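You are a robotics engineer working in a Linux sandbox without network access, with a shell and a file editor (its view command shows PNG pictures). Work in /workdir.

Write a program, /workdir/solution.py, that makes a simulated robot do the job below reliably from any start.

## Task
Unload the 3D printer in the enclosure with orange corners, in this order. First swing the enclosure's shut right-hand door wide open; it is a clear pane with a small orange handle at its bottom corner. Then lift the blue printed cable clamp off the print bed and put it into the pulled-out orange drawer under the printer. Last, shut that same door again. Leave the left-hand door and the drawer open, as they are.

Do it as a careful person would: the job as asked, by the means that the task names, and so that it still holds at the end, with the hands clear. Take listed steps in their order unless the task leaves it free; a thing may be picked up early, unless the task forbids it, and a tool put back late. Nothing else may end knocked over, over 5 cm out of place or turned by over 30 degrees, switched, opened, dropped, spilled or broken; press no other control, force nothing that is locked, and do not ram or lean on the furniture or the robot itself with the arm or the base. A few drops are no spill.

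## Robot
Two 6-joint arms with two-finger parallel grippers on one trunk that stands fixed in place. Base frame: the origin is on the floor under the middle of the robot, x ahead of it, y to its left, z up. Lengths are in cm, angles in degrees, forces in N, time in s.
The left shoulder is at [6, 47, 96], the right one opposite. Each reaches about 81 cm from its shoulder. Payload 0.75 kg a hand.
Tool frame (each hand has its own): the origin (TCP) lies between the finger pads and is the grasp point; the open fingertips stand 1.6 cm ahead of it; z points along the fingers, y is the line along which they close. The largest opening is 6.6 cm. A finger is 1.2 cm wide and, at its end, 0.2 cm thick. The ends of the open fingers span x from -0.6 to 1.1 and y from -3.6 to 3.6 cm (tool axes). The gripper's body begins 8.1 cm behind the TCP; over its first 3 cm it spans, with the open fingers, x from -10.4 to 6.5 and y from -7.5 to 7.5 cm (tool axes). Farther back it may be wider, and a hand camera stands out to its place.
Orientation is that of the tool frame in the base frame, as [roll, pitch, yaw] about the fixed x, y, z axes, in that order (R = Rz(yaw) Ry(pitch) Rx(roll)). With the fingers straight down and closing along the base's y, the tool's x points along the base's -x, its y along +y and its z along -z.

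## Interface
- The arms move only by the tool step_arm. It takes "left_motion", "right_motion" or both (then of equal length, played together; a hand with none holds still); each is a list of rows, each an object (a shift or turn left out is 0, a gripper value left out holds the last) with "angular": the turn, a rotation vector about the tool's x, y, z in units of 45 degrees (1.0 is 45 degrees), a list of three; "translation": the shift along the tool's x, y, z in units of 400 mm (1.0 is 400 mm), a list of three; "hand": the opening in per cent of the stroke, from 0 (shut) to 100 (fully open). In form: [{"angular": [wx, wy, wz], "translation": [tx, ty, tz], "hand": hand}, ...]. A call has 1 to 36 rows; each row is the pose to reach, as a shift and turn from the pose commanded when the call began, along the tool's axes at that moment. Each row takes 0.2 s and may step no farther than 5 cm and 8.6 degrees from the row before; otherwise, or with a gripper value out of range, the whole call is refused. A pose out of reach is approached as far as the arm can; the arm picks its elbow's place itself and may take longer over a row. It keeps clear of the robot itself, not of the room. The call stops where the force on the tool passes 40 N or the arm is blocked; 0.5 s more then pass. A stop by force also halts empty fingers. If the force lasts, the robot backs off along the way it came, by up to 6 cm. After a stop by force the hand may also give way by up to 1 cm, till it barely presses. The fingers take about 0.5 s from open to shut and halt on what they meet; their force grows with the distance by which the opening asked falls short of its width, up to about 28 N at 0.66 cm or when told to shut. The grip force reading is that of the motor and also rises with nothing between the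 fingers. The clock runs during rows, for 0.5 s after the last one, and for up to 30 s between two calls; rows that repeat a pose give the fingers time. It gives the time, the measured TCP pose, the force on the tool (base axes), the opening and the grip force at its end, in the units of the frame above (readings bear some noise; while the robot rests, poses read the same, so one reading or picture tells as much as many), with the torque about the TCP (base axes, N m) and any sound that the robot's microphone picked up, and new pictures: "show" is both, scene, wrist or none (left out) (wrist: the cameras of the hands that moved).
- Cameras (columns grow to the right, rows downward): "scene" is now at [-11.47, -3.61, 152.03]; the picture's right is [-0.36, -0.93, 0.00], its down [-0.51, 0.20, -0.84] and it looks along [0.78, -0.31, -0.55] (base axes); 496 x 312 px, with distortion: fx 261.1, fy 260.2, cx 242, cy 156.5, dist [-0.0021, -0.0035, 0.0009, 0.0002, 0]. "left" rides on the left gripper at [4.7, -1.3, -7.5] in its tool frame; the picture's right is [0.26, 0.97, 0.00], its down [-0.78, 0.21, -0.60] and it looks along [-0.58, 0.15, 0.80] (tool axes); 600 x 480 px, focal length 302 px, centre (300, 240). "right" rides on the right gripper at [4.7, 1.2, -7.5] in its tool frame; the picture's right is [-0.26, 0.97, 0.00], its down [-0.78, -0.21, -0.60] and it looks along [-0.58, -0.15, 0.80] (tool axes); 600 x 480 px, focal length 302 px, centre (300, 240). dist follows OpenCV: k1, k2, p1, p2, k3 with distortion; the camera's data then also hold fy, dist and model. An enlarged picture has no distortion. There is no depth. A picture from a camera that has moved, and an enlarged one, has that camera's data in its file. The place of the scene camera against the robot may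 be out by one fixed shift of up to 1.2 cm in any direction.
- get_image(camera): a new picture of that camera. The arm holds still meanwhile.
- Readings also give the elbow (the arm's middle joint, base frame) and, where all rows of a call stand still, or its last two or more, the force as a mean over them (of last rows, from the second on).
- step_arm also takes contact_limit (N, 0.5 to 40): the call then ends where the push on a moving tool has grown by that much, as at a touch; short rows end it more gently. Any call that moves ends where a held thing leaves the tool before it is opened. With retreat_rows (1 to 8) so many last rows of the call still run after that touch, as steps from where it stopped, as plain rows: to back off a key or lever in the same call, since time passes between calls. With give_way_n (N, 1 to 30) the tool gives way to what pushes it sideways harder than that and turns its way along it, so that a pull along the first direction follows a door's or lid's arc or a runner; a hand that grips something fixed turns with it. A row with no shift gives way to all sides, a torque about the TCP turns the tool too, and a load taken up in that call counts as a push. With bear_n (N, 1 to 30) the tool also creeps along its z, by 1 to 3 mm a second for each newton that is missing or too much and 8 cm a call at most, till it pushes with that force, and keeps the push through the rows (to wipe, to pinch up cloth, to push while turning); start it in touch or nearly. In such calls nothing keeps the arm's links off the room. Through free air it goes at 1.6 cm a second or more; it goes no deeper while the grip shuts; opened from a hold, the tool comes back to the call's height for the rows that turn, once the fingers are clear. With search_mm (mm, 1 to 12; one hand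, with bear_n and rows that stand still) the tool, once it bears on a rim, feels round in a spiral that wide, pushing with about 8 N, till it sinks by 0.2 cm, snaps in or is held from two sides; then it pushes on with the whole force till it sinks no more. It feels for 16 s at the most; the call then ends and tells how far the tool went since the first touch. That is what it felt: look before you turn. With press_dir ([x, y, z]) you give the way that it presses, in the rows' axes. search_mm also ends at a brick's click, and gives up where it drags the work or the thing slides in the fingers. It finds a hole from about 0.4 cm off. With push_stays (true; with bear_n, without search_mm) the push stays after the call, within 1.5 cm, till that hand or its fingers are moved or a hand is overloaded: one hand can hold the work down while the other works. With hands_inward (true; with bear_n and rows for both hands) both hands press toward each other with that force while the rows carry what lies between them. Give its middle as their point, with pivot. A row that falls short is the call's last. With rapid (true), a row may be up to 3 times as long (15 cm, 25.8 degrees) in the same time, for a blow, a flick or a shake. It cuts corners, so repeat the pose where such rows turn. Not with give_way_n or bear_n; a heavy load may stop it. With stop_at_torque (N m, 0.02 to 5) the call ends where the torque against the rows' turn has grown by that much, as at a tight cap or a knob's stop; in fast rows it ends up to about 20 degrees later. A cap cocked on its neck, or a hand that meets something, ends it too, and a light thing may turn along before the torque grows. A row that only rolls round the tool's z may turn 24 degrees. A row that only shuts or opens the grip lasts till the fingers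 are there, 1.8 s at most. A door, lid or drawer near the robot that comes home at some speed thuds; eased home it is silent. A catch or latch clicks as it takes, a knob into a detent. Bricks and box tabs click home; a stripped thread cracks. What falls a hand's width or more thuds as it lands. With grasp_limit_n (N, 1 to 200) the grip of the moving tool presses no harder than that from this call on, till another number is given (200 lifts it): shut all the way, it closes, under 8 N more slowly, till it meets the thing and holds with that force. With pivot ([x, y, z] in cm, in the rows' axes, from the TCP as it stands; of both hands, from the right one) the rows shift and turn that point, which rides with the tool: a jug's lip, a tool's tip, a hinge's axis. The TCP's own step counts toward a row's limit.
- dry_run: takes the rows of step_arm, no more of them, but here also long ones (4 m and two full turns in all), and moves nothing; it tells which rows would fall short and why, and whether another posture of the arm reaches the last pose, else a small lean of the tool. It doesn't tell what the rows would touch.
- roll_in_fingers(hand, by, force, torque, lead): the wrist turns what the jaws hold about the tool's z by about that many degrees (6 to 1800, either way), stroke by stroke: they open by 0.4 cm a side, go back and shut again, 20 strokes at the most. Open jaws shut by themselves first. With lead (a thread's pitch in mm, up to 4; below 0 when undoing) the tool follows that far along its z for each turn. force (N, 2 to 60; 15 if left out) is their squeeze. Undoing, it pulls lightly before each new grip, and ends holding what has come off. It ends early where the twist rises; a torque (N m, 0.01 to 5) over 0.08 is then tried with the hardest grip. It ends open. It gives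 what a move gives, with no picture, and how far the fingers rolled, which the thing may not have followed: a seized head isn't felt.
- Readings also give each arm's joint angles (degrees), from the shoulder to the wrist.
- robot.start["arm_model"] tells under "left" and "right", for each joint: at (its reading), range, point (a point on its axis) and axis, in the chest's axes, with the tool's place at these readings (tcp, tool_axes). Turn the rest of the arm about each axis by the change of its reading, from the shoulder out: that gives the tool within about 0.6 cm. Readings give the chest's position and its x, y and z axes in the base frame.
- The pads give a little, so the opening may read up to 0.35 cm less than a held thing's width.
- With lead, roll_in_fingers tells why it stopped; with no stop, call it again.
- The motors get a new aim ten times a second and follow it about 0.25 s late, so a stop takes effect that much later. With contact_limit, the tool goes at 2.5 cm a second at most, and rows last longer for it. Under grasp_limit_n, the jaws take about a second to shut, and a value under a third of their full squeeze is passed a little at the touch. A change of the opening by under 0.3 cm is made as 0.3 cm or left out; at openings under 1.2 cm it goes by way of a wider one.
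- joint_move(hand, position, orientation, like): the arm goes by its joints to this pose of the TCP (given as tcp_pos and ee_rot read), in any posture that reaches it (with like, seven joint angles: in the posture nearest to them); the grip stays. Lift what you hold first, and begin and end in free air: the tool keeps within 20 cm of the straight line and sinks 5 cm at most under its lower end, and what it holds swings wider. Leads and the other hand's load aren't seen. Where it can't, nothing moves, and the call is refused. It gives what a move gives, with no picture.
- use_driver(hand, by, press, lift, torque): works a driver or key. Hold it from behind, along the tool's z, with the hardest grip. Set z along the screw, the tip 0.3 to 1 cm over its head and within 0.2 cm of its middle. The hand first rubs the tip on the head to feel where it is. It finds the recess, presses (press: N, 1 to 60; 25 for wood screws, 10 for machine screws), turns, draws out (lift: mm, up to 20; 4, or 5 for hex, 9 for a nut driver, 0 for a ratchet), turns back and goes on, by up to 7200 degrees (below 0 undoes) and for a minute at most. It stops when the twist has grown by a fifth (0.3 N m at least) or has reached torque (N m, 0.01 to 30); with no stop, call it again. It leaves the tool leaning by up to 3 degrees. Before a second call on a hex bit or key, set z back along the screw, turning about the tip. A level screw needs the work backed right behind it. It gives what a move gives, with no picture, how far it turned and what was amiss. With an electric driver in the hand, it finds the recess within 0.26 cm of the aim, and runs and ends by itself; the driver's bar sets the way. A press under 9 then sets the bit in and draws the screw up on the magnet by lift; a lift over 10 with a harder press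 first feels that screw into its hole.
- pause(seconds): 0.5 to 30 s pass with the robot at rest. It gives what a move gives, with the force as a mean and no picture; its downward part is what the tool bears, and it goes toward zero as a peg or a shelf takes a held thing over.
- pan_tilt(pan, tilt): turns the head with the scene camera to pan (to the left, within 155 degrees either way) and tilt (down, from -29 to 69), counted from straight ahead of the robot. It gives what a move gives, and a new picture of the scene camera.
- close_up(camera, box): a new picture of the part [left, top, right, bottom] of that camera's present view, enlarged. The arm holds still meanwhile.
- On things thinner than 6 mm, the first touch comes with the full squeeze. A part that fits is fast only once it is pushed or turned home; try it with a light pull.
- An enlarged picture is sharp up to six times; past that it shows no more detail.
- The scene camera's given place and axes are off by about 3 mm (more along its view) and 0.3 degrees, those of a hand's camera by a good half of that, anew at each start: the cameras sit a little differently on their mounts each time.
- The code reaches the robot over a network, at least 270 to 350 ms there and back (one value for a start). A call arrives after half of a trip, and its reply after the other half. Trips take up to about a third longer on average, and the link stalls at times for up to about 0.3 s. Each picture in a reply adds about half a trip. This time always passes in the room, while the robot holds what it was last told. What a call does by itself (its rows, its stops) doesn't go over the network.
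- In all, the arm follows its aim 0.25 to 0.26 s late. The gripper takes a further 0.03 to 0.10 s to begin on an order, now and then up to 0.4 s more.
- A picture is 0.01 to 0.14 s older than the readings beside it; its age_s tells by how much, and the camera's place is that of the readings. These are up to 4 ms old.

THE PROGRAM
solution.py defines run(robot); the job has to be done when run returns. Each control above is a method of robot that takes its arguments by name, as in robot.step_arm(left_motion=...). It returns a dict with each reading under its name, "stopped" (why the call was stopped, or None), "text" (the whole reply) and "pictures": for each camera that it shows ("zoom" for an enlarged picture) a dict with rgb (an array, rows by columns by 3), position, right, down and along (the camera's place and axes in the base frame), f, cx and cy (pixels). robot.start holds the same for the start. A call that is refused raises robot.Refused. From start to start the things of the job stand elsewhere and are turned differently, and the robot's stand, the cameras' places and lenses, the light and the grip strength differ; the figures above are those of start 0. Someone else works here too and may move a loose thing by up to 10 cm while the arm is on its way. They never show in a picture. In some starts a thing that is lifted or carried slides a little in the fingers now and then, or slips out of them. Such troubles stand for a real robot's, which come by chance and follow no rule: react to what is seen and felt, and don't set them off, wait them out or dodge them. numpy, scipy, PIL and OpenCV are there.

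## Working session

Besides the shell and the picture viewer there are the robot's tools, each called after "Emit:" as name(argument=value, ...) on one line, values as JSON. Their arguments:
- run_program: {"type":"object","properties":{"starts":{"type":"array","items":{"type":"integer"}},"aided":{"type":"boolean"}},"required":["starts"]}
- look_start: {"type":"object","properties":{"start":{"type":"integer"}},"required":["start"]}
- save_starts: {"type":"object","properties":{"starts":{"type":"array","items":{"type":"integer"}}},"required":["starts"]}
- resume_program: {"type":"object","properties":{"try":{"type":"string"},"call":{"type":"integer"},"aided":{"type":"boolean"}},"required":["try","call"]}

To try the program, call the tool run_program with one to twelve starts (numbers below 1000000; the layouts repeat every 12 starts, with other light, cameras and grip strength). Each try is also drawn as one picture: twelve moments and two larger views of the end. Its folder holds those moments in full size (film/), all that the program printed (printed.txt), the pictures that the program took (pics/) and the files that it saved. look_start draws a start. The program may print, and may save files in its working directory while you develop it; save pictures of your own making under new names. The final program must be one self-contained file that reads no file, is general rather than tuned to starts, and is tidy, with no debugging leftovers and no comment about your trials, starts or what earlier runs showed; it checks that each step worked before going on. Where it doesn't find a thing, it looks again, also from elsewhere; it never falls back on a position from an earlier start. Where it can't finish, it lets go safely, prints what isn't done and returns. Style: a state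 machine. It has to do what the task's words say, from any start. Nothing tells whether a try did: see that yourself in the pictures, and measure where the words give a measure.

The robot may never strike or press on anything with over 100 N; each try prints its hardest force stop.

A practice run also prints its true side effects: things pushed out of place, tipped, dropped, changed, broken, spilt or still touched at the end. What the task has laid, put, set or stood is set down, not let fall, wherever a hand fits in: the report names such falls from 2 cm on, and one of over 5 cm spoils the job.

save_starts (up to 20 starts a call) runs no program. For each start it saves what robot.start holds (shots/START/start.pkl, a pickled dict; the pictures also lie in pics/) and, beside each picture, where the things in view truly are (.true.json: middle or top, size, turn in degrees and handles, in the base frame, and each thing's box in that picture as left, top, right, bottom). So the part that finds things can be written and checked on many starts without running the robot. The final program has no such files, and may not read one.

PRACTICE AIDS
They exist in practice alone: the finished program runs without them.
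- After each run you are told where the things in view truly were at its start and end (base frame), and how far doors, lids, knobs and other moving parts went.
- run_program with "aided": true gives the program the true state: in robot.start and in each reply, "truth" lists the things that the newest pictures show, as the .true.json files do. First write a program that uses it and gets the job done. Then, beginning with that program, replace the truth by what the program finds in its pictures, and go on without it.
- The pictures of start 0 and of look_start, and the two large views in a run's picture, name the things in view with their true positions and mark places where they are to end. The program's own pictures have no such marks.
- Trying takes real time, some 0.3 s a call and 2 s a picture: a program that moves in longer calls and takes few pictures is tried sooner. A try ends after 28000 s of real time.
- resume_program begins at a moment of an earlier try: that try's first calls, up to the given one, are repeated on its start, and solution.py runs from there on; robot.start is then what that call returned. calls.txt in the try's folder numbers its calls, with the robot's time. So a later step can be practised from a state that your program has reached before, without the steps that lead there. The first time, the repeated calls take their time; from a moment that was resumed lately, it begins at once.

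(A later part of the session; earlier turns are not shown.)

```bash
cd /workdir/dev && ls && wc -l p?.py && cat build.sh && cat p1.py
```

```text
ba.pkl
bak1
build.sh
c1.py
c2.py
c3.py
c4.py
c5.py
c6.py
c7.py
d1.py
d2.py
d3.py
d4.py
dbg.py
e1.py
e2.py
e3.py
e4.py
e5.py
e50.py
e51.py
e52.py
e6.py
e7.py
ed.py
f1.py
fits.pkl
force.py
g0.py
g1.py
g2.py
g3.py
g4.py
g5.py
g6.py
grips.py
h1.py
h2.py
h3.py
h4.py
lib.py
mk.sh
model.py
old_p1.py
old_p5.py
p1.py
p2.py
p3.py
p4.py
p5.py
p6.py
r1.py
r2.py
r3.py
r4.py
r5.py
s1.py
s2.py
s3.py
s4.py
s5.py
sheet.py
show.py
sol.py
sol_a.py
sol_b.py
sol_old.py
t1.py
t10.py
t11.py
t12.py
t13.py
t14.py
t15.py
t16.py
t17.py
t2.py
t3.py
t4.py
t5.py
t6.py
t7.py
t8.py
t9.py
v1.py
v2.py
v3.py
v4.py
vis.py
x_elbow.py
  293 p1.py
  423 p2.py
  322 p3.py
  301 p4.py
  126 p5.py
  322 p6.py
 1787 total
#!/bin/bash
cd /workdir/dev; cat $(ls p[1-9].py) > sol.py; cat sol.py "$@" > ../solution.py
"""Unload the 3D printer: open the right door, put the clamp into the drawer, shut the door.

Lengths are in cm and angles in degrees. All planning is done in the enclosure's frame: its
origin is at the foot of the right door's hinge, x points into the enclosure, y to the left, z up.
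"""
import collections
import contextlib
import copy
import enum
import itertools

import cv2
import numpy as np
from scipy.ndimage import map_coordinates
from scipy.optimize import least_squares
from scipy.spatial import ConvexHull
from scipy.spatial.distance import cdist
from scipy.spatial.transform import Rotation


# ------------------------------------------------------------------------------------ geometry

def vec(*values):
    return np.array(values, float)


def turn(axis, degrees):
    """Rotation matrices about the x (0), y (1) or z (2) axis."""
    angle = np.radians(np.asarray(degrees, float))
    i, j = (axis + 1) % 3, (axis + 2) % 3
    rot = np.zeros(angle.shape + (3, 3))
    rot[..., axis, axis] = 1
    rot[..., i, i] = rot[..., j, j] = np.cos(angle)
    rot[..., j, i] = np.sin(angle)
    rot[..., i, j] = -np.sin(angle)
    return rot


def apply(rot, v):
    return (rot @ np.asarray(v, float)[..., None])[..., 0]


def rotvec(rot):
    return Rotation.from_matrix(rot).as_rotvec(degrees=True)


def from_rotvec(v):
    return Rotation.from_rotvec(v, degrees=True).as_matrix()


def aim(heading, dip, roll=0.0):
    """Tool axes with the fingers along this heading, dipped below the level and rolled."""
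    return turn(2, heading) @ turn(1, 90 + np.asarray(dip, float)) @ turn(2, roll)


def grid(*axes):
    """One flat array per axis, which together hold every combination."""
    return np.array(list(itertools.product(*axes)), float).T


def corners(x0, x1, y0, y1, z0, z1):
    return grid((x0, x1), (y0, y1), (z0, z1)).T


def beads(start, end, count):
    return np.linspace(start, end, count, axis=-2)


# ------------------------------------------------------------------------ the room and the arms

TABLE_HEIGHT = 93.0
BED_Z = 6.5
DRAWER_FLOOR_Z = -9.9
DRAWER_Y = (4.0, 20.6)
DOOR_WIDTH = 21.8
LEFT_HINGE = vec(0, 44.2, 0)

FIXED_BOXES = (
    (0.5, 55.6, -5.5, 49.7, -5.0, 0.0),         # table top
    (0.5, 55.6, -5.5, 49.7, 43.2, 62.0),        # roof and what stands on it
    (0.5, 5.7, -5.5, 0.0, -93.0, 43.2),         # right post
    (0.5, 5.7, 44.2, 49.7, -93.0, 43.2),        # left post
    (-1.0, 0.5, 45.7, 49.0, 3.0, 11.0),         # power button
    (5.0, 55.6, -5.0, -2.0, 0.0, 43.2),         # right pane
    (5.0, 55.6, 46.2, 49.2, 0.0, 43.2),         # left pane
    (1.6, 6.0, 5.3, 32.2, 0.0, 3.5),            # printer's panel, with its keys and dial
    (2.4, 6.0, 5.3, 32.2, 0.0, 5.1),
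    (4.7, 30.0, 5.3, 32.2, 0.0, BED_Z),         # print bed and its tab
    (2.6, 5.0, 21.5, 29.5, 6.2, BED_Z),
    (22.5, 31.0, 8.5, 15.0, 26.5, 43.0),        # print head
    (27.0, 37.0, -2.0, 44.0, 27.5, 43.0),       # gantry
    (28.5, 39.0, 0.0, 7.5, 0.0, 43.0),          # right column
    (28.5, 39.0, 31.5, 44.0, 0.0, 43.0),        # left column
    (-1.8, 1.0, 21.8, 38.5, -10.2, -5.4),       # shut drawer
    (4.0, 60.0, -84.0, -27.5, -93.0, 62.0),     # the black enclosure and the room its door takes
    (-6.0, 4.0, -34.0, -30.6, 3.5, 57.0),
    (-17.4, -6.0, -32.0, -28.9, 3.5, 57.0))
DOOR_BOXES = np.array([(-0.3, 0.3, -0.5, DOOR_WIDTH, 0.3, 43.2),        # pane
                       (-2.9, 0.3, 18.6, DOOR_WIDTH, 0.3, 1.7)])        # handle
TRUNK_BOXES = ((-20.0, 18.5, -62.0, 62.0, 0.0, 84.0), (-24.0, -7.0, -9.0, 9.0, 84.0, 160.0))
ARM_FOOT = (-12.0, 9.7, -9.4, 9.4, -96.0, -5.2)      # seen from the shoulder

UPPER_ARM, FOREARM, HAND = vec(5.955, 0, 30), 30.0, 19.97
LONGEST_SPAN = 60.2                                 # from the shoulder to the wrist
JOINT_LEVERS = vec(1.1, 1.1, 0.8, 0.3, 0.35, 0.2)   # how far a degree moves the hand
FULL_OPENING = 6.6
FINGERTIP = 1.6
FINGER_BALLS = np.array([  # x, y beyond the pad, z, radius
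    (0.25, 0.1, 1.2, 0.5), (0.2, 0.4, -0.2, 0.8), (0.1, 0.8, -2.0, 1.2), (0.0, 1.4, -4.2, 1.7),
    (0.0, 2.1, -6.5, 2.1)])
HAND_BALLS = np.array(  # the rail, the bracket, the wrist
    [(0, y, -8.6, r) for y, r in ((-5.6, 2.4), (-2.8, 2.8), (0, 3.0), (2.8, 2.8), (5.6, 2.4))]
    + [(-8.2, 0, -10.6, 2.9), (-4.8, 0, -12.0, 2.3), (0, 0, -13.0, 3.0), (0, 0, -16.5, 3.2)])
CAMERA_BALL = vec(5.3, 1.35, -8.3, 1.4)
FOREARM_RADII = vec(3.6, 3.4, 3.3, 3.3, 3.3, 3.2, 3.0, 3.0, 3.1, 3.6, 3.7)
ELBOW_BALLS = np.array([(x, y, 30, 2.3) for x in (0, 3, 6) for y in (-4.1, 4.1)])
UPPER_ARM_RADII = np.full(8, 5.3)
NO_BALLS = np.zeros((0, 4))


def box_distance(points, boxes):
    """Signed distance of each point from the nearest of the axis-aligned boxes."""
    boxes = np.asarray(boxes, np.float32).reshape(-1, 3, 2)
    points = np.moveaxis(points, -1, 0).astype(np.float32, order="C")
    best = np.full(points.shape[1:], np.inf, np.float32)
    for box in boxes:
        x, y, z = (np.maximum(low - p, p - high) for (low, high), p in zip(box, points))
        outside = np.sqrt(np.maximum(x, 0) ** 2 + np.maximum(y, 0) ** 2 + np.maximum(z, 0) ** 2)
        best = np.minimum(best, outside + np.minimum(np.maximum(np.maximum(x, y), z), 0))
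    return best


def ball_distance(points, balls):
    """Signed distance of each point from the nearest of the balls (x, y, z, radius)."""
    if not len(balls) or not points.size:
        return np.full(points.shape[:-1], np.inf)
    apart = cdist(points.reshape(-1, 3), balls[:, :3]) - balls[:, 3]
    return apart.min(1).reshape(points.shape[:-1])


class Room:
    """What is known of the enclosure and of the things in it."""

    def __init__(self, site):
        self.site = np.array(site, float)   # the enclosure's x, y, z and yaw in the base frame
        self.door = 0.0
        self.left_door = 100.0              # until they are measured: standing open,
        self.drawer_front = -16.0           # and as far out as it goes
        self.drawer_contents = NO_BALLS
        self.clamp_balls = NO_BALLS

    def from_base(self, points):
        return (points - self.site[:3]) @ turn(2, self.site[3])

    def to_base(self, points):
        return points @ turn(2, self.site[3]).T + self.site[:3]

    def drawer_walls(self):
        front, (right, left) = self.drawer_front, DRAWER_Y
        return [(x0, x1, y0, y1, -10.3, -5.5) for x0, x1, y0, y1 in (
            (front, front + 0.3, right, left), (front, 1, right, right + 0.3),
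            (front, 1, left - 0.3, left))]

    def distance(self, points):
        """Distance from everything but the right door and the clamp."""
        floor = (self.drawer_front - 2, 1, *DRAWER_Y, -10.3, DRAWER_FLOOR_Z)
        mirrored = ((points - LEFT_HINGE) * vec(1, -1, 1)) @ turn(2, self.left_door)
        return np.min([box_distance(points, [*FIXED_BOXES, *self.drawer_walls(), floor]),
                       box_distance(mirrored, DOOR_BOXES) - 0.2,
                       ball_distance(points, self.drawer_contents)], axis=0)

    def shelter(self, points):
        """How far points lie inside the space low over the table and the drawer."""
        return -box_distance(points, [(0.0, 50, -2, 46, -5, 17),
                                      (self.drawer_front + 1, 8, 4.0, 20.6, -15, 17)])


def links(q):
    """Elbow and wrist, seen from the shoulder, and the tool's axes at joint angles q."""
    upper = turn(2, q[..., 0]) @ turn(1, q[..., 1])
    fore = upper @ turn(1, q[..., 2])
    elbow = upper @ UPPER_ARM
    tool = fore @ turn(2, q[..., 3]) @ turn(1, q[..., 4]) @ turn(2, q[..., 5])
    return elbow, elbow + FOREARM * fore[..., 2], tool


def forward(q):
    """The TCP, seen from the shoulder, and the tool's axes at joint angles q."""
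    _, wrist, rot = links(np.asarray(q, float))
    return wrist + HAND * rot[..., 2], rot


def inverse(tcp, rot):
    """Joint angles for tool poses that are given from the shoulder."""
    w = tcp - HAND * rot[..., 2]
    upper, kink = np.linalg.norm(UPPER_ARM), np.arctan2(UPPER_ARM[0], UPPER_ARM[2])
    cosine = ((w ** 2).sum(-1) - upper ** 2 - FOREARM ** 2) / (2 * upper * FOREARM)
    bend = np.arccos(np.clip(cosine, -1, 1))
    lift = (np.arctan2(np.hypot(w[..., 0], w[..., 1]), w[..., 2])
            - np.arctan2(FOREARM * np.sin(bend), upper + FOREARM * np.cos(bend)))
    waist = np.arctan2(w[..., 1], w[..., 0])
    m = turn(1, -np.degrees(lift + bend)) @ turn(2, -np.degrees(waist)) @ rot
    return np.degrees(np.stack([
        waist, lift - kink, bend + kink, np.arctan2(m[..., 1, 2], m[..., 0, 2]),
        np.arccos(np.clip(m[..., 2, 2], -1, 1)), np.arctan2(m[..., 2, 1], -m[..., 2, 0])], -1))


class ArmModel:
    """An arm's poses and clearances in the enclosure's frame, in true joint angles."""

    def __init__(self, room, shoulder, limits):
        self.room, self.shoulder = room, shoulder
        self.low, self.high = limits[:, 0] + 8, limits[:, 1] - 8
        self.low[0], self.high[0] = -105, 105
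        self.low[4] = 14            # the wrist stays bent one way, off its singular posture
        self.low[2] = 22            # the elbow is never quite straight
        self.offsets = np.zeros(6)  # true joint angles less their readings
        self.shyness = 0.5          # how far it stays from where the robot stops it to spare itself
        self.load = NO_BALLS        # what the hand holds, in the tool's frame
        self.other_arm = NO_BALLS   # the idle arm, in the base frame
        self.doubt = 0.0            # grows while a step keeps failing
        self.random = np.random.default_rng(0)

    def waver(self, scores):
        """The scores of plans, blurred by doubt so that one that fails is not repeated for ever."""
        return scores + self.random.normal(0, self.doubt, len(scores))

    def pose(self, q):
        tcp, rot = forward(q)
        return self.room.from_base(self.shoulder + tcp), turn(2, -self.room.site[3]) @ rot

    def solve(self, tcp, rot):
        """Joint angles for tool poses; NaN where a pose is out of reach."""
        q = inverse(self.room.to_base(tcp) - self.shoulder, turn(2, self.room.site[3]) @ rot)
        return np.where(((q < self.low) | (q > self.high)).any(-1, keepdims=True), np.nan, q)

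    def balls(self, q, opening):
        """Balls round the fingers, load, hand, forearm, elbow and upper arm, in that order.

        Gives their centres in the base frame, and their radii.
        """
        elbow, wrist, rot = links(q)
        finger = FINGER_BALLS + vec(0, opening / 2, 0, 0)
        camera = CAMERA_BALL * vec(1, -np.sign(self.shoulder[1]), 1, 1)
        tool = np.r_[finger, finger * vec(1, -1, 1, 1), self.load, HAND_BALLS, [camera]]
        centres = np.concatenate([
            wrist[:, None] + (tool[:, :3] + vec(0, 0, HAND)) @ rot.transpose(0, 2, 1),
            beads(wrist, elbow, len(FOREARM_RADII)),
            ELBOW_BALLS[:, :3] @ turn(1, -q[:, 1]) @ turn(2, -q[:, 0]),
            beads(elbow * 7 / 8, elbow * 0, len(UPPER_ARM_RADII))], 1)
        radii = np.r_[tool[:, 3], FOREARM_RADII, ELBOW_BALLS[:, 3], UPPER_ARM_RADII]
        return centres + self.shoulder, radii

    def clearance(self, q, opening, door=None, working=False):
        """Least gap to the surroundings for each posture; -inf for one that is out of reach.

        The fingers of a working hand are meant to be at the door or the clamp, and may come
        closer to other things than the rest of the arm.
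        """
        shape = q.shape[:-1]
        door = np.broadcast_to(self.room.door if door is None else door, shape).ravel()
        q = q.reshape(-1, 6)
        result = np.full(len(q), -np.inf)
        valid = ~np.isnan(q[:, 0])
        centres, radii = self.balls(q[valid], opening)
        points = self.room.from_base(centres)
        gap = np.minimum(self.room.distance(points), ball_distance(centres, self.other_arm) - 2)
        work_gap = np.minimum(box_distance(points @ turn(2, door[valid]), DOOR_BOXES),
                              ball_distance(points, self.room.clamp_balls))
        fingers = 2 * len(FINGER_BALLS)
        if working:
            work_gap[:, :fingers] = np.inf
            gap[:, :fingers] += np.tile(vec(1.5, 1.3, 1.2, 0.8, 0.4), 2)
            gap[:, fingers:fingers + len(self.load)] = np.inf
        elif len(self.load):    # what is carried stays where it could be taken up again if it fell
            middle = points[:, fingers:fingers + len(self.load)].mean(1)
            gap[:, 0] = np.minimum(gap[:, 0], self.room.shelter(middle) + 2)
        result[valid] = np.minimum((np.minimum(gap, work_gap) - radii).min(1),
                                   2 * (self.own_gap(q[valid], opening) - self.shyness))
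        return result.reshape(shape)

    def own_gap(self, q, opening):
        """Least gap to the robot itself, as it reckons it, or to the wrist's singular place."""
        centres, radii = self.balls(q - self.offsets, opening)
        count = len(radii) - len(FOREARM_RADII) - len(ELBOW_BALLS) - len(UPPER_ARM_RADII)
        tool, upper = centres[:, :count], centres[:, -len(UPPER_ARM_RADII):]
        squares = ((tool ** 2).sum(-1)[..., None] + (upper ** 2).sum(-1)[:, None]
                   - 2 * tool @ upper.transpose(0, 2, 1))
        own = np.minimum(np.sqrt(np.abs(squares.min(-1))) - 6.0,
                         box_distance(tool - self.shoulder, ARM_FOOT))
        outward = ((centres[:, count] - self.shoulder) * turn(2, q[:, 0])[..., 0]).sum(-1)
        return np.min([(own - radii[:count]).min(1), (outward - 5) / 2,
                       (box_distance(centres, TRUNK_BOXES) - radii).min(1)], axis=0)
```

```bash
cd /workdir/dev && cat p3.py
```

```text
# ------------------------------------------------------------------------------------ planning

class Setback(Exception):
    """A step has not worked."""


def travel(a, b):
    """Roughly how far the hand moves between two postures."""
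    return np.linalg.norm((b - a) * JOINT_LEVERS, axis=-1)


def densify(path, step=1.0):
    """The same joint path, with a posture at least every so many cm of travel."""
    pieces = [np.linspace(a, b, int(travel(a, b) / step) + 2)[1:] for a, b in zip(path, path[1:])]
    return np.concatenate([[path[0]], *pieces])


class Router:
    """Finds a joint path through free air by growing a random tree from each end."""

    def __init__(self, arm, start, goal, opening, margin):
        self.arm, self.opening, self.margin = arm, opening, margin
        self.ends = np.array([start, goal])
        self.end_gaps = arm.clearance(self.ends, opening)
        self.random = arm.random

    def free_part(self, a, b):
        """The postures from a toward b up to the first tight one, and whether b is reached."""
        q = densify([a, b], 1.5)
        near_ends = self.end_gaps - 0.2 + 0.12 * travel(q[:, None], self.ends)
        free = self.arm.clearance(q, self.opening) >= np.minimum(self.margin, near_ends.min(1))
        return (q, True) if free.all() else (q[:free.argmin()], False)

    def grow(self, tree, target):
        nearest = travel(np.array([branch[-1] for branch in tree]), target).argmin()
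        part, whole = self.free_part(tree[nearest][-1], target)
        for posture in [*part[5:-1:5], *part[-1:]] if whole or len(part) > 1 else []:
            tree.append([*tree[nearest], posture])
        return whole

    def target(self, tree, count):
        """A posture to grow toward: by turns anywhere round the ends, and close to the tree."""
        if count % 4 < 2:
            spread = vec(30, 40, 40, 40, 40, 40) * min(0.3 + count / 100, 1.5)
            return self.random.uniform(np.maximum(self.ends.min(0) - spread, self.arm.low),
                                       np.minimum(self.ends.max(0) + spread, self.arm.high))
        branch = tree[self.random.integers(len(tree))]
        return np.clip(self.random.normal(branch[-1], vec(20, 8, 12, 25, 15, 25)),
                       self.arm.low, self.arm.high)

    def search(self, rounds):
        if self.free_part(*self.ends)[1]:
            return list(self.ends)
        trees = [[[end]] for end in self.ends]
        for count in range(rounds):
            grown, other = trees[count % 2], trees[1 - count % 2]
            self.grow(grown, self.target(grown, count))
            if self.grow(other, grown[-1][-1]):
                return self.shorten(trees[0][-1] + trees[1][-1][-2::-1])
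        return None

    def shorten(self, path):
        for _ in range(60):
            steps = np.sort(self.random.uniform(0, len(path) - 1, 2))
            i, j = steps.astype(int)
            a, b = (path[k] + (path[k + 1] - path[k]) * (s - k) for k, s in zip((i, j), steps))
            if i < j and self.free_part(a, b)[1]:
                path = [*path[:i + 1], a, b, *path[j + 1:]]
        return path


def route(arm, start, goal, opening):
    """A joint path between two postures that keeps as well clear of things as it can."""
    for margin, rounds in ((3.2, 400), (2.2, 800), (1.4, 1600)):
        path = Router(arm, start, goal, opening, margin).search(rounds)
        if path is not None:
            return path
    raise Setback("there is no free way for the arm")


def smoothness(q):
    """A penalty for paths (along the first axis) on which a joint has to whirl."""
    jump = np.abs(np.diff(q, axis=0)).max((0, -1))
    return np.nan_to_num(np.maximum(jump - 15, 0) / 10, nan=np.inf)


class Hold:
    """A way of working the door.

    Its settings are the hand's slant to the door, its dip, its roll and its height.
    """

    def __init__(self, point, facing, contact, opening, retreat, slants, dips, rolls, heights):
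        self.point, self.facing, self.contact = point, facing, contact
        self.opening, self.retreat = opening, retreat
        first, last, *rest = grid(slants, slants, dips, rolls, heights)
        self.choices = np.array([[first, *rest], [last, *rest]]).transpose(2, 0, 1)

    def pose(self, angle, setting, away=0.0):
        """The tool's pose with the door at this angle; away is 1 where it stands off."""
        slant, dip, roll, height = np.moveaxis(setting, -1, 0)
        rot, door = aim(angle + self.facing + slant, dip, roll), turn(2, angle)
        point = self.point + np.multiply.outer(height, vec(0, 0, 1))
        point = point + np.multiply.outer(away, self.retreat)
        return apply(door, point) - apply(rot, self.contact), rot

    def angle(self, tcp, rot):
        """The door's angle when the tool works it from this pose."""
        x, y, _ = tcp + rot @ self.contact
        return np.degrees(np.arctan2(-x, y) - np.arctan2(-self.point[0], self.point[1]))


PINCH = Hold(vec(-2.15, 20.9, 0), 0, vec(0.25, 0, 0.7), 3.2, vec(-4.5, 0, 1.0),
             range(-30, 31, 10), (14, 18, 22), (-90, 90), (0.74,))
CAGE = Hold(vec(0, 20.4, 0), -90, vec(0, 0, 0), FULL_OPENING, vec(0, 6.0, 0),
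            range(-45, 46, 9), (5, 15, 27, 40), (0, 180), (6, 10, 15))
PUSH = Hold(vec(-0.1, 19.0, 0), 0, vec(0.25, 0, FINGERTIP), 0.0, vec(-4.0, 0, 0),
            range(-45, 46, 15), (15, 27, 40), (-90, 0, 90), (4, 8))


class Swing:
    """The best settings of a hold for turning the door from one angle to another."""

    def __init__(self, arm, hold, start, end):
        self.arm, self.hold, self.start, self.end = arm, hold, start, end
        count = int(abs(end - start) / 10) + 2
        share = np.r_[0, np.linspace(0, 1, count), 1][:, None]
        away = np.r_[1, np.zeros(count), 1][:, None]
        angles = start + (end - start) * share
        first, last = hold.choices.transpose(1, 0, 2)
        q = arm.solve(*hold.pose(angles, first + (last - first) * share[..., None], away))
        scores = arm.waver(-smoothness(q) - 0.008 * (np.abs(first[:, 0]) + np.abs(last[:, 0])))
        if hold is PINCH:
            scores -= 0.02 * np.abs(last - first)[:, 0]
        usable = np.isfinite(scores)
        gaps = arm.clearance(q[:, usable], hold.opening, angles, working=True).min(0)
        bend = q[:, usable, 4].min(0)
        scores[usable] += np.minimum(gaps, 2.5) + np.minimum(bend - 30, 0) / 20
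        self.score, self.settings = scores.max(), hold.choices[scores.argmax()]

    def pose(self, angle, away=0.0):
        share = np.clip((angle - self.start) / (self.end - self.start), 0, 1)
        first, last = self.settings
        return self.hold.pose(angle, first + np.multiply.outer(share, last - first), away)


def best_plan(plans):
    return max(plans, key=lambda plan: plan.score)


def best_swing(arms, hold, start, end):
    swing = best_plan(Swing(arm, hold, start, end) for arm in arms)
    if swing.score < -1.5:
        raise Setback("no arm can follow the door")
    return swing


CLAMP_BALLS = np.array([(x, 0, 0.9, 1.3) for x in (-2.3, -0.8, 0.8, 2.3)])
CLAMP_HALF_LENGTH = 3.47
GRASP_POINT = vec(-2.2, 0, 0)   # the clamp is taken by the ribbed end that is nearer to the hand
RELEASE_OPENING = 3.6
UP = vec(0, 0, 1)


def clamp_balls(pose):
    """Balls round the clamp at each of these poses."""
    centres = pose[..., None, :3] + CLAMP_BALLS[:, :3] @ turn(2, -pose[..., 3])
    return np.concatenate([centres, 0 * centres[..., :1] + CLAMP_BALLS[:, 3:]], -1)


def clamp_hold(pose, skew, dip):
    """The tool's pose with its fingertips beside the clamp's end, down at what it stands on."""
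    rot = aim(pose[..., 3] + skew, dip)
    tcp = pose[..., :3] + apply(turn(2, pose[..., 3]), GRASP_POINT) - apply(rot, vec(0.3, 0, 0.8))
    tcp -= 0.7 * np.sin(np.radians(skew))[..., None] * rot[..., 1]
    tcp[..., 2] = pose[..., 2] - FINGERTIP * rot[..., 2, 2] + 1.1 * np.abs(rot[..., 2, 0])
    return tcp, rot


def stretch_penalty(q):
    return np.nan_to_num(np.maximum(40 - q[..., 2], 0) / 25 + np.maximum(30 - q[..., 4], 0) / 20)


class Grasp:
    """An arm's best way to take the clamp. Askew, the closing fingers turn it into line."""

    def __init__(self, arm, clamp):
        flip, skew, dip = grid((0, 180), range(-48, 49, 4), range(20, 81, 2))
        tcp, rot = clamp_hold(clamp + np.outer(flip, vec(0, 0, 0, 1)), skew, dip)
        self.back = np.clip((clamp[0] - 8) / 3, 0, 1)   # the lift stays over the bed
        q = arm.solve(np.array([tcp, self.above(tcp, rot), self.above(tcp, rot, self.back)]), rot)
        gaps = arm.clearance(q, 5.5, working=True).min(0)
        scores = arm.waver(np.minimum(gaps, 1.8) - np.abs(skew) / 35 - np.abs(dip - 56) / 40
                           - stretch_penalty(q[0]))
        scores[gaps < 0.3] = -np.inf
        best = scores.argmax()
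        self.arm, self.score = arm, scores[best]
        self.flip, self.skew, self.dip = flip[best], skew[best], dip[best]
        self.opening = min(5.0 + abs(self.skew) / 15, FULL_OPENING)

    @staticmethod
    def above(tcp, rot, back=1.0):
        return tcp - 2.5 * rot[..., 2] * vec(back, back, 1) + 3.0 * UP

    def pose(self, clamp, away=0.0):
        """The tool's pose with the clamp at this pose; away is 1 where it stands off."""
        tcp, rot = clamp_hold(clamp + vec(0, 0, 0, self.flip), self.skew, self.dip)
        return tcp + away * (self.above(tcp, rot) - tcp), rot

    def lifted(self, clamp):
        tcp, rot = self.pose(clamp)
        return self.above(tcp, rot, self.back), rot

    def seat(self, clamp):
        """The pose that the clamp should have, now that the fingers have closed on it."""
        pose = vec(0, 0, clamp[2], clamp[3] + self.flip + self.skew)
        pose[:2] = (self.arm.pose(self.arm.q)[0] - clamp_hold(pose, 0.0, self.dip)[0])[:2]
        return pose

    def load(self):
        """Balls round the clamp once it is held, in the tool's frame."""
        tcp, rot = clamp_hold(np.zeros(4), 0.0, self.dip)
        return np.c_[(CLAMP_BALLS[:, :3] - tcp) @ rot, CLAMP_BALLS[:, 3]]


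class Rake:
    """An arm's best way to draw the clamp along the bed, with shut fingertips on one of its ends.

    The clamp trails the fingers, so it comes closer and turns to point at the arm.
    """

    def __init__(self, arm, clamp):
        end, heading, dip, roll = grid((-2.4, 2.4), range(-70, 71, 5), range(10, 51, 2),
                                       (-30, -15, 0, 15, 30))
        self.arm, self.end, self.rot = arm, end, aim(heading, dip, roll)
        homeward = (arm.room.from_base(arm.shoulder) - clamp[:3]) * vec(1, 1, 0)
        goal = clamp[:3] + 8.5 * homeward / np.linalg.norm(homeward)
        self.goal = np.clip(goal, (7, 10, BED_Z), (26, 29, BED_Z))
        way = [self.pose(clamp, 0, 2.5), self.pose(clamp, 0), self.pose(clamp, 1)]
        q = np.array([arm.solve(*pose) for pose in way])
        gaps = arm.clearance(q, 0.0, working=True).min(0)
        scores = arm.waver(np.minimum(gaps, 1.8) + (dip - abs(roll)) / 60 - stretch_penalty(q[0]))
        scores[gaps < 0.3] = -np.inf
        best = scores.argmax()
        self.score, self.end, self.rot = scores[best], end[best], self.rot[best]

    def pose(self, clamp, drawn, lift=0.0):
        """The tool's pose at this share of the stroke."""
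        start = clamp[:3] + np.multiply.outer(self.end, turn(2, clamp[3])[:, 0])
        tip = start + np.multiply.outer(drawn, self.goal - start) + (1.4 + lift) * UP
        return tip - apply(self.rot, vec(1.1, 0, FINGERTIP)), self.rot


class Placement:
    """The best free spot in the drawer for the clamp, once it is held by this grasp.

    Where the hand has to be steeper there, the clamp's free end lands first and it tips level.
    """

    def __init__(self, grasp):
        arm, room, held_dip = grasp.arm, grasp.arm.room, grasp.dip
        x, y, yaw = grid(np.arange(room.drawer_front + 2, -1.5, 0.75),
                         np.arange(DRAWER_Y[0] + 2, DRAWER_Y[1] - 1.9, 0.75), range(-120, 121, 8))
        spots = np.c_[x, y, 0 * x + DRAWER_FLOOR_Z, yaw]
        centres = clamp_balls(spots)[..., :3]
        tall = room.drawer_contents[room.drawer_contents[:, 3] > 0.6]
        gap = np.minimum(box_distance(centres, room.drawer_walls()), ball_distance(centres, tall))
        gap = np.minimum(gap, 0.5 - centres[..., 0]).min(1) - 1.3
        unevenness = 0.3 * np.clip(room.drawer_front + 4 - centres[..., 0].min(1), 0, 1)
        for ball in room.drawer_contents:
            overlap = np.clip(2.0 - ball_distance(centres, ball[None]).min(1), 0, 1)
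            unevenness = np.maximum(unevenness, overlap * (ball[2] + ball[3] - DRAWER_FLOOR_Z))
        merit = 1.5 * np.minimum(gap, 1.2) - unevenness
        if gap.max() <= 0.3:
            raise Setback("there is no free spot in the drawer")
        spot, dip = grid(np.flatnonzero(gap > 0.3), range(28, 81, 4))
        spots, merit = spots[spot.astype(int)], merit[spot.astype(int)]
        self.spot, self.dip, self.tilt = spots, dip, np.maximum(dip - held_dip, 0)
        way = [self.pose(0), self.pose(0, 3), self.pose(0, 6.5), self.pose(1), self.pose(1, 6.5)]
        q = np.array([arm.solve(*pose) for pose in way])
        scores = arm.waver(merit - np.abs(dip - held_dip) / 30 - stretch_penalty(q).max(0))
        scores[np.isnan(q).any((0, 2))] = -np.inf
        gaps = np.full(len(scores), np.inf)
        for postures in q:
            alive = np.isfinite(scores) & (gaps > 0.3)
            gaps[alive] = np.minimum(
                gaps[alive], arm.clearance(postures[alive], RELEASE_OPENING, working=True))
        scores = np.where(gaps > 0.3, scores + 1.5 * np.minimum(gaps, 1.5), -np.inf)
        if not np.isfinite(scores).any():
            raise Setback("the hand cannot get to a free spot in the drawer")
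        best = scores.argmax()
        self.spot, self.dip, self.tilt = spots[best], dip[best], self.tilt[best]

    def pose(self, tilted, lift=0.0):
        """The tool's pose with the clamp at this share of its tilt, about its free end."""
        tcp, rot = clamp_hold(self.spot, 0 * self.dip, self.dip)
        lever = GRASP_POINT + vec(-CLAMP_HALF_LENGTH, 0, 0.9)
        swing = turn(1, tilted * self.tilt) @ lever - lever
        return tcp + apply(turn(2, self.spot[..., 3]), swing) + (lift + 0.25) * UP, rot


def viewpoints(arm, target, height):
    """Postures in front of the enclosure that show a point to the hand's camera, the best first."""
    x, y, heading, dip = grid((-14, -11, -8), range(8, 36, 4), range(-60, 61, 10), (30, 45, 60, 75))
    tcp, rot = np.c_[x, y, 0 * x + height], aim(heading, dip)
    q = arm.solve(tcp, rot)
    line = apply(rot.transpose(0, 2, 1), target - tcp) - CAMERA_BALL[:3] * vec(1, 0, 1)
    astray = np.degrees(np.arccos(line @ vec(-0.34, 0, 0.94) / np.linalg.norm(line, axis=1)))
    gaps = arm.clearance(q, FULL_OPENING)
    scores = np.minimum(gaps, 3.5) - astray / 20 - np.abs(heading) / 60 - np.abs(q[:, 3]) / 90
    return [q[k] for k in np.argsort(-np.nan_to_num(scores, nan=-np.inf))[:24:8] if gaps[k] > 1.5]


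def folded_posture(arm):
    """A posture that is out of the way of the door, of the other arm and of the head's view."""
    waist, shoulder, roll = grid(range(-60, 61, 10), (-55, -45, -35), (-90, -45, 0, 45, 90))
    q = np.c_[waist, shoulder, 70 - shoulder, 0 * roll, 0 * roll + 100, roll]
    gaps = np.min([arm.clearance(q, FULL_OPENING, door) for door in range(0, 131, 10)], axis=0)
    return q[(np.minimum(gaps, 3.5) - 0.01 * np.abs(waist) - 0.002 * np.abs(roll)
              - 0.005 * np.abs(shoulder + 45)).argmax()]
```

```bash
cd /workdir/dev && cat p4.py p5.py
```

```text
# -------------------------------------------------------------------------------------- moving

STIFFNESS = vec(1.7, 2.4, 3.0, 0.85, 0.85, 0.85)    # N m for a degree that a joint is held back
FRICTION_LEADS = np.array([(-0.15, -0.5, -0.65, -0.3, -0.3, -0.3),     # going down
                           (0.15, 0.5, 0.3, 0.3, 0.3, 0.3)])           # going up


class Stopped(Setback):
    """A move was ended by the robot."""


class Arm(ArmModel):
    """A real arm: it allows for its joints' friction and for the error of their readings."""

    def __init__(self, robot, hand, room):
        model = robot.start["arm_model"][hand]
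        super().__init__(room, np.add(robot.start["chest position"], model["point"][1]),
                         np.delete(model["range"], 2, axis=0))
        self.robot, self.hand = robot, hand
        self.mount = np.zeros(6)        # shift and turn of the hand's camera on its mount
        self.sightings = []
        self.rising = np.ones(6, int)   # which way each joint last turned
        self.sag = 1.7                  # the shoulder's extra lead for lifting the stretched arm
        self.trim = np.zeros(3)         # what the commands need on top of the joints' leads
        self.opening = FULL_OPENING
        self.clicks = 0                 # how many have been heard during its moves
        self.note(robot.start)
        self.command = forward(self.reading)

    def note(self, reply):
        self.reply = reply
        self.clicks += "click" in reply["text"]
        self.width = reply[f"{self.hand}_grip_width"]
        rot = Rotation.from_euler("xyz", reply[f"{self.hand}_ee_rot"], degrees=True).as_matrix()
        self.reading = inverse(np.array(reply[f"{self.hand}_tcp_pos"]) - self.shoulder, rot)

    @property
    def q(self):
        return self.reading + self.offsets

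    @staticmethod
    def stretch(q):
        elbow, wrist, _ = links(q)
        return max((elbow + 1.2 * wrist) @ turn(2, q[0])[:, 0] / 80, 0)

    def lead(self, q, push):
        """How far the joints' commands have to be ahead: for their friction, or for a push."""
        leads = FRICTION_LEADS.copy()
        leads[0, 1] -= self.sag * self.stretch(q)
        if push is None:
            return leads[self.rising, range(6)]
        levers = (self.pose(q + 0.01 * np.eye(6))[0] - self.pose(q)[0]) / np.radians(0.01) / 100
        return leads.mean(0) + levers @ push / STIFFNESS

    def send(self, poses):
        """Play commanded poses as rows."""
        rows = [self.command]
        for tcp, rot in poses:
            start, axes = rows[-1]
            twist = rotvec(axes.T @ rot)
            parts = int(max(np.linalg.norm(tcp - start) / 4.5, np.linalg.norm(twist) / 7.5)) + 1
            rows += [(start + share * (tcp - start), axes @ from_rotvec(share * twist))
                     for share in np.linspace(0, 1, parts + 1)[1:]]
        rows = rows[1:]
        while rows:
            origin, axes = self.command
            part = list(itertools.takewhile(
                lambda row: np.linalg.norm(rotvec(axes.T @ row[1])) < 150, rows[:36]))
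            motion = [{"translation": ((tcp - origin) @ axes / 40).tolist(),
                       "angular": (rotvec(axes.T @ rot) / 45).tolist(),
                       "hand": 100 * self.opening / FULL_OPENING} for tcp, rot in part]
            self.note(self.robot.step_arm(**{f"{self.hand}_motion": motion}))
            if self.reply["stopped"]:
                self.halt(self.reply["stopped"])
            if "out of reach" in self.reply["text"]:
                self.shyness += 0.4
                self.halt("has come to the end of its reach")
            self.command, rows = part[-1], rows[len(part):]

    def halt(self, reason):
        """Begin afresh from where the arm has come to a stand."""
        self.command = forward(self.reading + self.lead(self.q, np.zeros(3)))
        self.trim = np.zeros(3)
        raise Stopped(f"the {self.hand} arm {reason}")

    def drive(self, path, pace, touching=False, push=None):
        """Go along a joint path, by pace cm a row (a number or a function of the postures)."""
        paces = np.broadcast_to(pace(path) if callable(pace) else pace, len(path))
        times = np.r_[0, np.cumsum(travel(path[:-1], path[1:]) / paces[1:] + 1e-9)]
        rows = np.linspace(0, times[-1], int(times[-1]) + 2)[1:]
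        poses, extreme, was_rising = [], path[0], self.rising[1]
        for q in np.array([np.interp(rows, times, joint) for joint in path.T]).T:
            back = (extreme - q) * (2 * self.rising - 1)
            reverses = back > 0.12 / JOINT_LEVERS
            extreme = np.where(reverses | (back < 0), q, extreme)
            self.rising = self.rising ^ reverses
            tcp, rot = forward(extreme - self.offsets + self.lead(q, push))
            poses.append((tcp + self.trim, rot))
        self.send(poses + poses[-1:])
        if self.miss(path[-1]) > 4 and push is None:
            self.halt("has not got where it was sent")
        if not touching:
            self.learn(extreme, self.rising[1] != was_rising and travel(path[0], path[-1]) < 12)

    def learn(self, goal, shoulder_reversed):
        """Let the commands make up for what the arm has just missed its goal by."""
        miss = forward(goal - self.offsets)[0] - forward(self.reading)[0]
        if shoulder_reversed and self.stretch(goal) > 0.3:
            lever = np.cross(turn(2, goal[0])[:, 1], forward(goal)[0]) * np.radians(1)
            short = miss @ lever / (lever @ lever)
            change = short * (2 * self.rising[1] - 1) / self.stretch(goal)
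            self.sag = np.clip(self.sag + 0.7 * change, 0.5, 3.0)
            miss = miss if self.rising[1] else miss - 0.7 * short * lever
        self.trim = np.clip(self.trim + miss, -1.8, 1.8)

    def follow(self, path, pace, touching=False, push=None):
        """Drive along a path, and go on after the stops that mean nothing.

        A stretched arm's friction alone can pass for a push, and a pane that has brushed both
        open fingers for a thing that was held. A move into touch may be stopped at its very end.
        """
        path = densify(path, 0.25)
        while True:
            try:
                self.drive(path, pace, touching, push)
                return
            except Stopped as stop:
                done = travel(self.q, path).argmin()
                if "left the tool" in str(stop):
                    harmless = self.opening > 0
                else:
                    harmless = "force" in str(stop) and push is None and self.q[2] < 60
                if touching and self.miss(path[-1]) < 0.6:
                    return
                if not harmless or done < 2:
                    raise
                path = np.array([self.q, *path[min(done + 1, len(path) - 1):]])

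    def miss(self, goal):
        (p0, p1), (r0, r1) = forward([self.q, goal])
        return np.linalg.norm(p1 - p0) + 0.05 * np.linalg.norm(rotvec(r0.T @ r1))

    def reach(self, tcp, rot):
        """Joint angles for tool poses, which may fall a trifle short of those too far off."""
        wrist = tcp - HAND * rot[..., 2] - self.room.from_base(self.shoulder)
        span = np.linalg.norm(wrist, axis=-1, keepdims=True)
        q = self.solve(tcp - wrist / span * np.clip(span - LONGEST_SPAN, 0, 0.8), rot)
        if np.isnan(q).any():
            raise Setback(f"a pose is out of the {self.hand} arm's reach")
        return q

    def go(self, goal):
        """Go to a posture through free air, slowly where it is tight."""
        def pace(q):
            return np.clip(1.5 * self.clearance(q, self.opening), 1.5, 5.0)
        self.follow(route(self, self.q, goal, self.opening), pace)

    def glide(self, tcp, rot, pace=1.0, within=0.25, touching=False):
        """Take the tool straight to a pose nearby; in free air, make up for what it misses by."""
        start, axes = self.pose(self.q)
        share = np.linspace(0, 1, 6)[1:, None]
        path = self.reach(start + share * (tcp - start),
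                          axes @ from_rotvec(share * rotvec(axes.T @ rot)))
        self.follow([self.q, *path], pace, touching)
        for _ in range(3):
            if not touching and self.miss(path[-1]) > within:
                self.follow([self.q, path[-1]], 0.7)

    def bear(self, posture, force):
        """Push along the enclosure's x, with the force turned a little toward the arm's own line.

        Straight across that line, the friction of shoulder and elbow would lock the arm.
        """
        heading = np.clip(0.55 * (self.q[0] - self.room.site[3]), -28, 28)
        with contextlib.suppress(Stopped):
            self.follow([self.q, posture], 0.5, True, force * turn(2, heading)[:, 0])

    def grip(self, opening):
        if opening != self.opening:
            self.opening = opening
            self.send([self.command] * 3)

    def holds(self, widths):
        return self.opening == 0 and widths[0] < self.width < widths[1]

    def body(self):
        centres, radii = self.balls(self.q[None], FULL_OPENING)
        return np.c_[centres[0], radii]

    def look(self):
        self.picture = self.robot.get_image(camera=self.hand)["pictures"][self.hand]
        return self.view()

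    def view(self):
        """The picture that the hand has just taken, placed where its camera is believed to be."""
        tcp, rot = forward(self.reading)
        view = View(self.picture).moved(rot.T, -rot.T @ (tcp + self.shoulder))
        self.camera = view.eye, view.axes
        view.eye, view.axes = self.mounted(self.mount)
        view.covers = [finger.moved(np.eye(3), vec(0, side * self.width / 2, 0))
                       for finger, side in zip(FINGERS, (-1, 1))]
        return view.moved(*self.pose(self.q)[::-1])

    def mounted(self, mount):
        eye, axes = self.camera
        return eye + axes @ mount[:3], axes @ from_rotvec(mount[3:])


class Calibration:
    """Joint offsets, camera mounts and the enclosure's site, from what the hands have seen."""

    SITE_SPREAD = vec(0.8, 0.8, 0.5, 0.7)
    ARM_SPREAD = vec(0.5, 0.5, 0.5, 2.5, 2.5, 2.5, 0.17, 0.17, 0.3, 0.2, 0.2, 0.2)
    POSE_NOISE = vec(0.12, 0.12, 0.12, 0.25, 0.25, 0.25)

    def __init__(self, room, arms):
        self.room, self.arms, self.first_site = room, arms, room.site.copy()
        self.values = np.zeros(4 + 12 * len(arms))
        self.spread = np.r_[self.SITE_SPREAD, np.tile(self.ARM_SPREAD, len(arms))]

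    def add(self, arm, view, fit):
        """Take in a fit of the landmarks to a hand's picture, unless it belies all the others."""
        cost = np.sum(self.misses(self.values) ** 2) / 2
        seen = view.moved(*fit.inverse())
        noise = np.linalg.inv(fit.information) + np.diag(self.POSE_NOISE ** 2)
        arm.sightings.append((arm.reading, seen.eye, seen.axes, fit.pivot,
                              np.linalg.inv(np.linalg.cholesky(noise))))
        result = least_squares(self.misses, self.values, x_scale=self.spread)
        credible = result.cost < cost + 25
        if credible:
            self.values = result.x
        else:
            arm.sightings.pop()
        self.misses(self.values)
        return credible

    def misses(self, values):
        self.room.site = self.first_site + values[:4]
        misses = [values / self.spread]
        for arm, own in zip(self.arms, values[4:].reshape(-1, 12)):
            arm.offsets, arm.mount = own[:6], own[6:]
            if arm.sightings:
                readings, eyes, axes, pivots, weights = map(np.array, zip(*arm.sightings))
                tcp, rot = arm.pose(readings + arm.offsets)
                eye, view_axes = arm.mounted(arm.mount)
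                error = rot @ view_axes @ axes.transpose(0, 2, 1)
                shift = tcp + rot @ eye + apply(error, pivots - eyes) - pivots
                miss = apply(weights, np.c_[shift, rotvec(error)])
                miss[-1] *= 2
                misses.append(miss.ravel())
        return np.concatenate(misses)


class Head:
    """The scene camera, with its own idea of where the enclosure stands."""

    def __init__(self, robot):
        self.robot = robot
        self.picture = robot.start["pictures"]["scene"]
        self.rot, self.shift = np.eye(3), np.zeros(3)

    def turn_to(self, pan, tilt):
        self.picture = self.robot.pan_tilt(pan=float(pan), tilt=float(tilt))["pictures"]["scene"]

    def face(self, point):
        x, y, z = (point - self.shift) @ self.rot - self.picture["position"]
        self.turn_to(np.degrees(np.arctan2(y, x)), np.degrees(np.arctan2(-z, np.hypot(x, y))))

    def whole_view(self):
        return View(self.picture).moved(self.rot, self.shift)

    def close_view(self, points):
        view = self.whole_view()
        pixels = np.clip(view.project(points), 0, view.size - 1)
        box = [*np.floor(pixels.min(0)), *np.ceil(pixels.max(0))]
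        reply = self.robot.close_up(camera="scene", box=[int(edge) for edge in box])
        return View(reply["pictures"]["zoom"]).moved(self.rot, self.shift)

    def find_enclosure(self, pan):
        """Whether the enclosure shows with the head at this pan (None: as it stands)."""
        if pan is not None:
            self.turn_to(pan, 35)
        site = search_enclosure(View(self.picture))
        self.rot = turn(2, -site[3])
        self.shift = -self.rot @ site[:3]
        return self.align(self.whole_view(), 30)

    def align(self, view, least_support):
        fit = Fit(view, LANDMARKS, vec(0, 20, 0), (1.5, 1.5, 1, 0.3, 0.3, 3), search=False)
        if fit.support < least_support or fit.share < 0.45:
            return False
        rot, shift = fit.inverse()
        self.rot, self.shift = rot @ self.rot, rot @ self.shift + shift
        return True

    def site(self):
        middle = vec(0, 20, 0)
        yaw = -rotvec(self.rot)[2]
        return vec(*((middle - self.shift) @ self.rot - turn(2, yaw) @ middle), yaw)


# ---------------------------------------------------------------------------------- the station

SHUT_WITHIN = 1.2   # a door that shows no larger angle is shut
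DOOR_SWEEP = apply(turn(2, np.arange(0, 131, 10)), vec(0, 23, 1))
LEFT_DOOR_SWEEP, LEFT_DOOR_ANGLES = corners(-22, 0, 36, 58, 0, 2), np.arange(60, 131, 0.7)
DRAWER_REGION = corners(-17, 3, 3, 22, -10, -5)
CLAMP_REGION = np.r_[corners(1, 30, 0, 44, 0, 8), DRAWER_REGION]


class Station:
    """The robot at the enclosure: it measures the room and has one arm at work at a time."""

    def __init__(self, robot):
        self.head = Head(robot)
        if not any(self.head.find_enclosure(pan) for pan in (None, 0, -35, 35)):
            raise Setback("the enclosure is not in sight")
        self.room = Room(self.head.site())
        self.arms = [Arm(robot, hand, self.room) for hand in ("left", "right")]
        self.arm = self.arms[0]     # the one at work
        self.sighted = False        # whether its last picture showed the landmarks
        self.head.face(vec(-8, 16, 4))
        self.glance_at_left_door()
        self.homes = {}
        for arm, other in (self.arms, self.arms[::-1]):
            arm.other_arm = other.body()
            self.arm, self.homes[arm] = arm, folded_posture(arm)
            self.rest()
            other.other_arm = arm.body()
        if not self.head.align(self.head.close_view(corners(-3, 3, -4, 48, -10, 6)), 100):
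            raise Setback("the enclosure's front is hidden")
        self.room.site = self.head.site()
        self.calibration = Calibration(self.room, self.arms)
        self.measure_left_door()
        self.measure_drawer()
        self.measure_door()

    def rest(self):
        """Fold the working arm up; tells whether it had to move."""
        home = self.homes[self.arm]
        away = travel(self.arm.q, home) > 6
        if away:
            self.arm.go(home)
        return away

    def employ(self, arm):
        """Set an arm to work. At first its hand is shown the printer, to calibrate it."""
        if arm is not self.arm:
            self.rest()
        self.arm = arm
        for posture in [] if arm.sightings else viewpoints(arm, vec(3, 18, 2.5), 10):
            arm.go(posture)
            self.sight()
            if arm.sightings:
                break
        if not arm.sightings:
            raise Setback(f"the {arm.hand} hand's camera does not make out the enclosure")
        return arm

    def scenery(self):
        return LANDMARKS + drawer_at(self.room.drawer_front)

    def sight(self):
        """Look with the working hand, and correct its calibration by the landmarks that it sees."""
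        arm, door = self.arm, door_at(self.room.door)
        fixed, loose = (self.scenery(), door) if self.room.door else (self.scenery() + door, [])
        view, tcp = arm.look(), arm.pose(arm.q)[0]
        fit = Fit(view, fixed, tcp, np.repeat((0.6, 1.5), 3), loose, search=False)
        if fit.share < (0.45 if arm.sightings else 0.8):
            fit = max(fit, Fit(view, fixed, tcp, np.repeat((1.2, 4.0), 3), loose),
                      key=lambda choice: choice.support)
        self.sighted = (fit.support >= 40 and fit.share >= 0.5
                        and self.calibration.add(arm, view, fit))
        return arm.view()

    def views(self, region):
        """Ever more thorough looks at a region: by the head, with the arm folded up, by hand."""
        yield self.head.close_view(region)
        self.rest()
        yield self.head.close_view(region)
        for arm in self.arms:
            for height in (18, 6):
                for posture in viewpoints(arm, region.mean(0), height)[:1]:
                    self.employ(arm).go(posture)
                    yield self.sight()

    def find_setting(self, name, region, model, settings, scenery):
        for view in self.views(region):
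            setting = best_setting(view, model, settings, scenery)
            if setting is not None:
                return setting, view
        raise Setback(f"{name} is not to be seen")

    def glance_at_left_door(self):
        """A first look, for folding the arms up; till then, one of them may hide the door."""
        view = self.head.close_view(LEFT_DOOR_SWEEP)
        angle = best_setting(view, left_door_at, LEFT_DOOR_ANGLES, LANDMARKS)
        if angle is not None:
            self.room.left_door = angle

    def measure_left_door(self):
        self.room.left_door, _ = self.find_setting(
            "the left door", LEFT_DOOR_SWEEP, left_door_at, LEFT_DOOR_ANGLES, LANDMARKS)

    def measure_drawer(self):
        self.room.drawer_front, view = self.find_setting(
            "the pulled-out drawer", DRAWER_REGION, drawer_at, np.arange(-17, -6, 0.15), LANDMARKS)
        self.room.drawer_contents = drawer_contents(view, self.room.drawer_front)

    def measure_door(self):
        angle, view = self.find_setting(
            "the door", DOOR_SWEEP, door_at, np.arange(-2, 133, 0.7), self.scenery())
        angle = refine_door(view, angle, self.scenery())
        self.room.door = angle if angle > SHUT_WITHIN else 0.0

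    def find_clamp(self):
        """The clamp's pose, wherever it lies."""
        for view in self.views(CLAMP_REGION):
            for foot in clamp_sightings(view, self.room):
                if not view.covers:
                    view = self.head.close_view(foot + corners(-5, 5, -5, 5, 0, 2))
                pose = clamp_pose(view, foot)
                if clamp_overlap(view, pose) > 0.4:
                    return pose
        raise Setback("the clamp is not to be seen")
```

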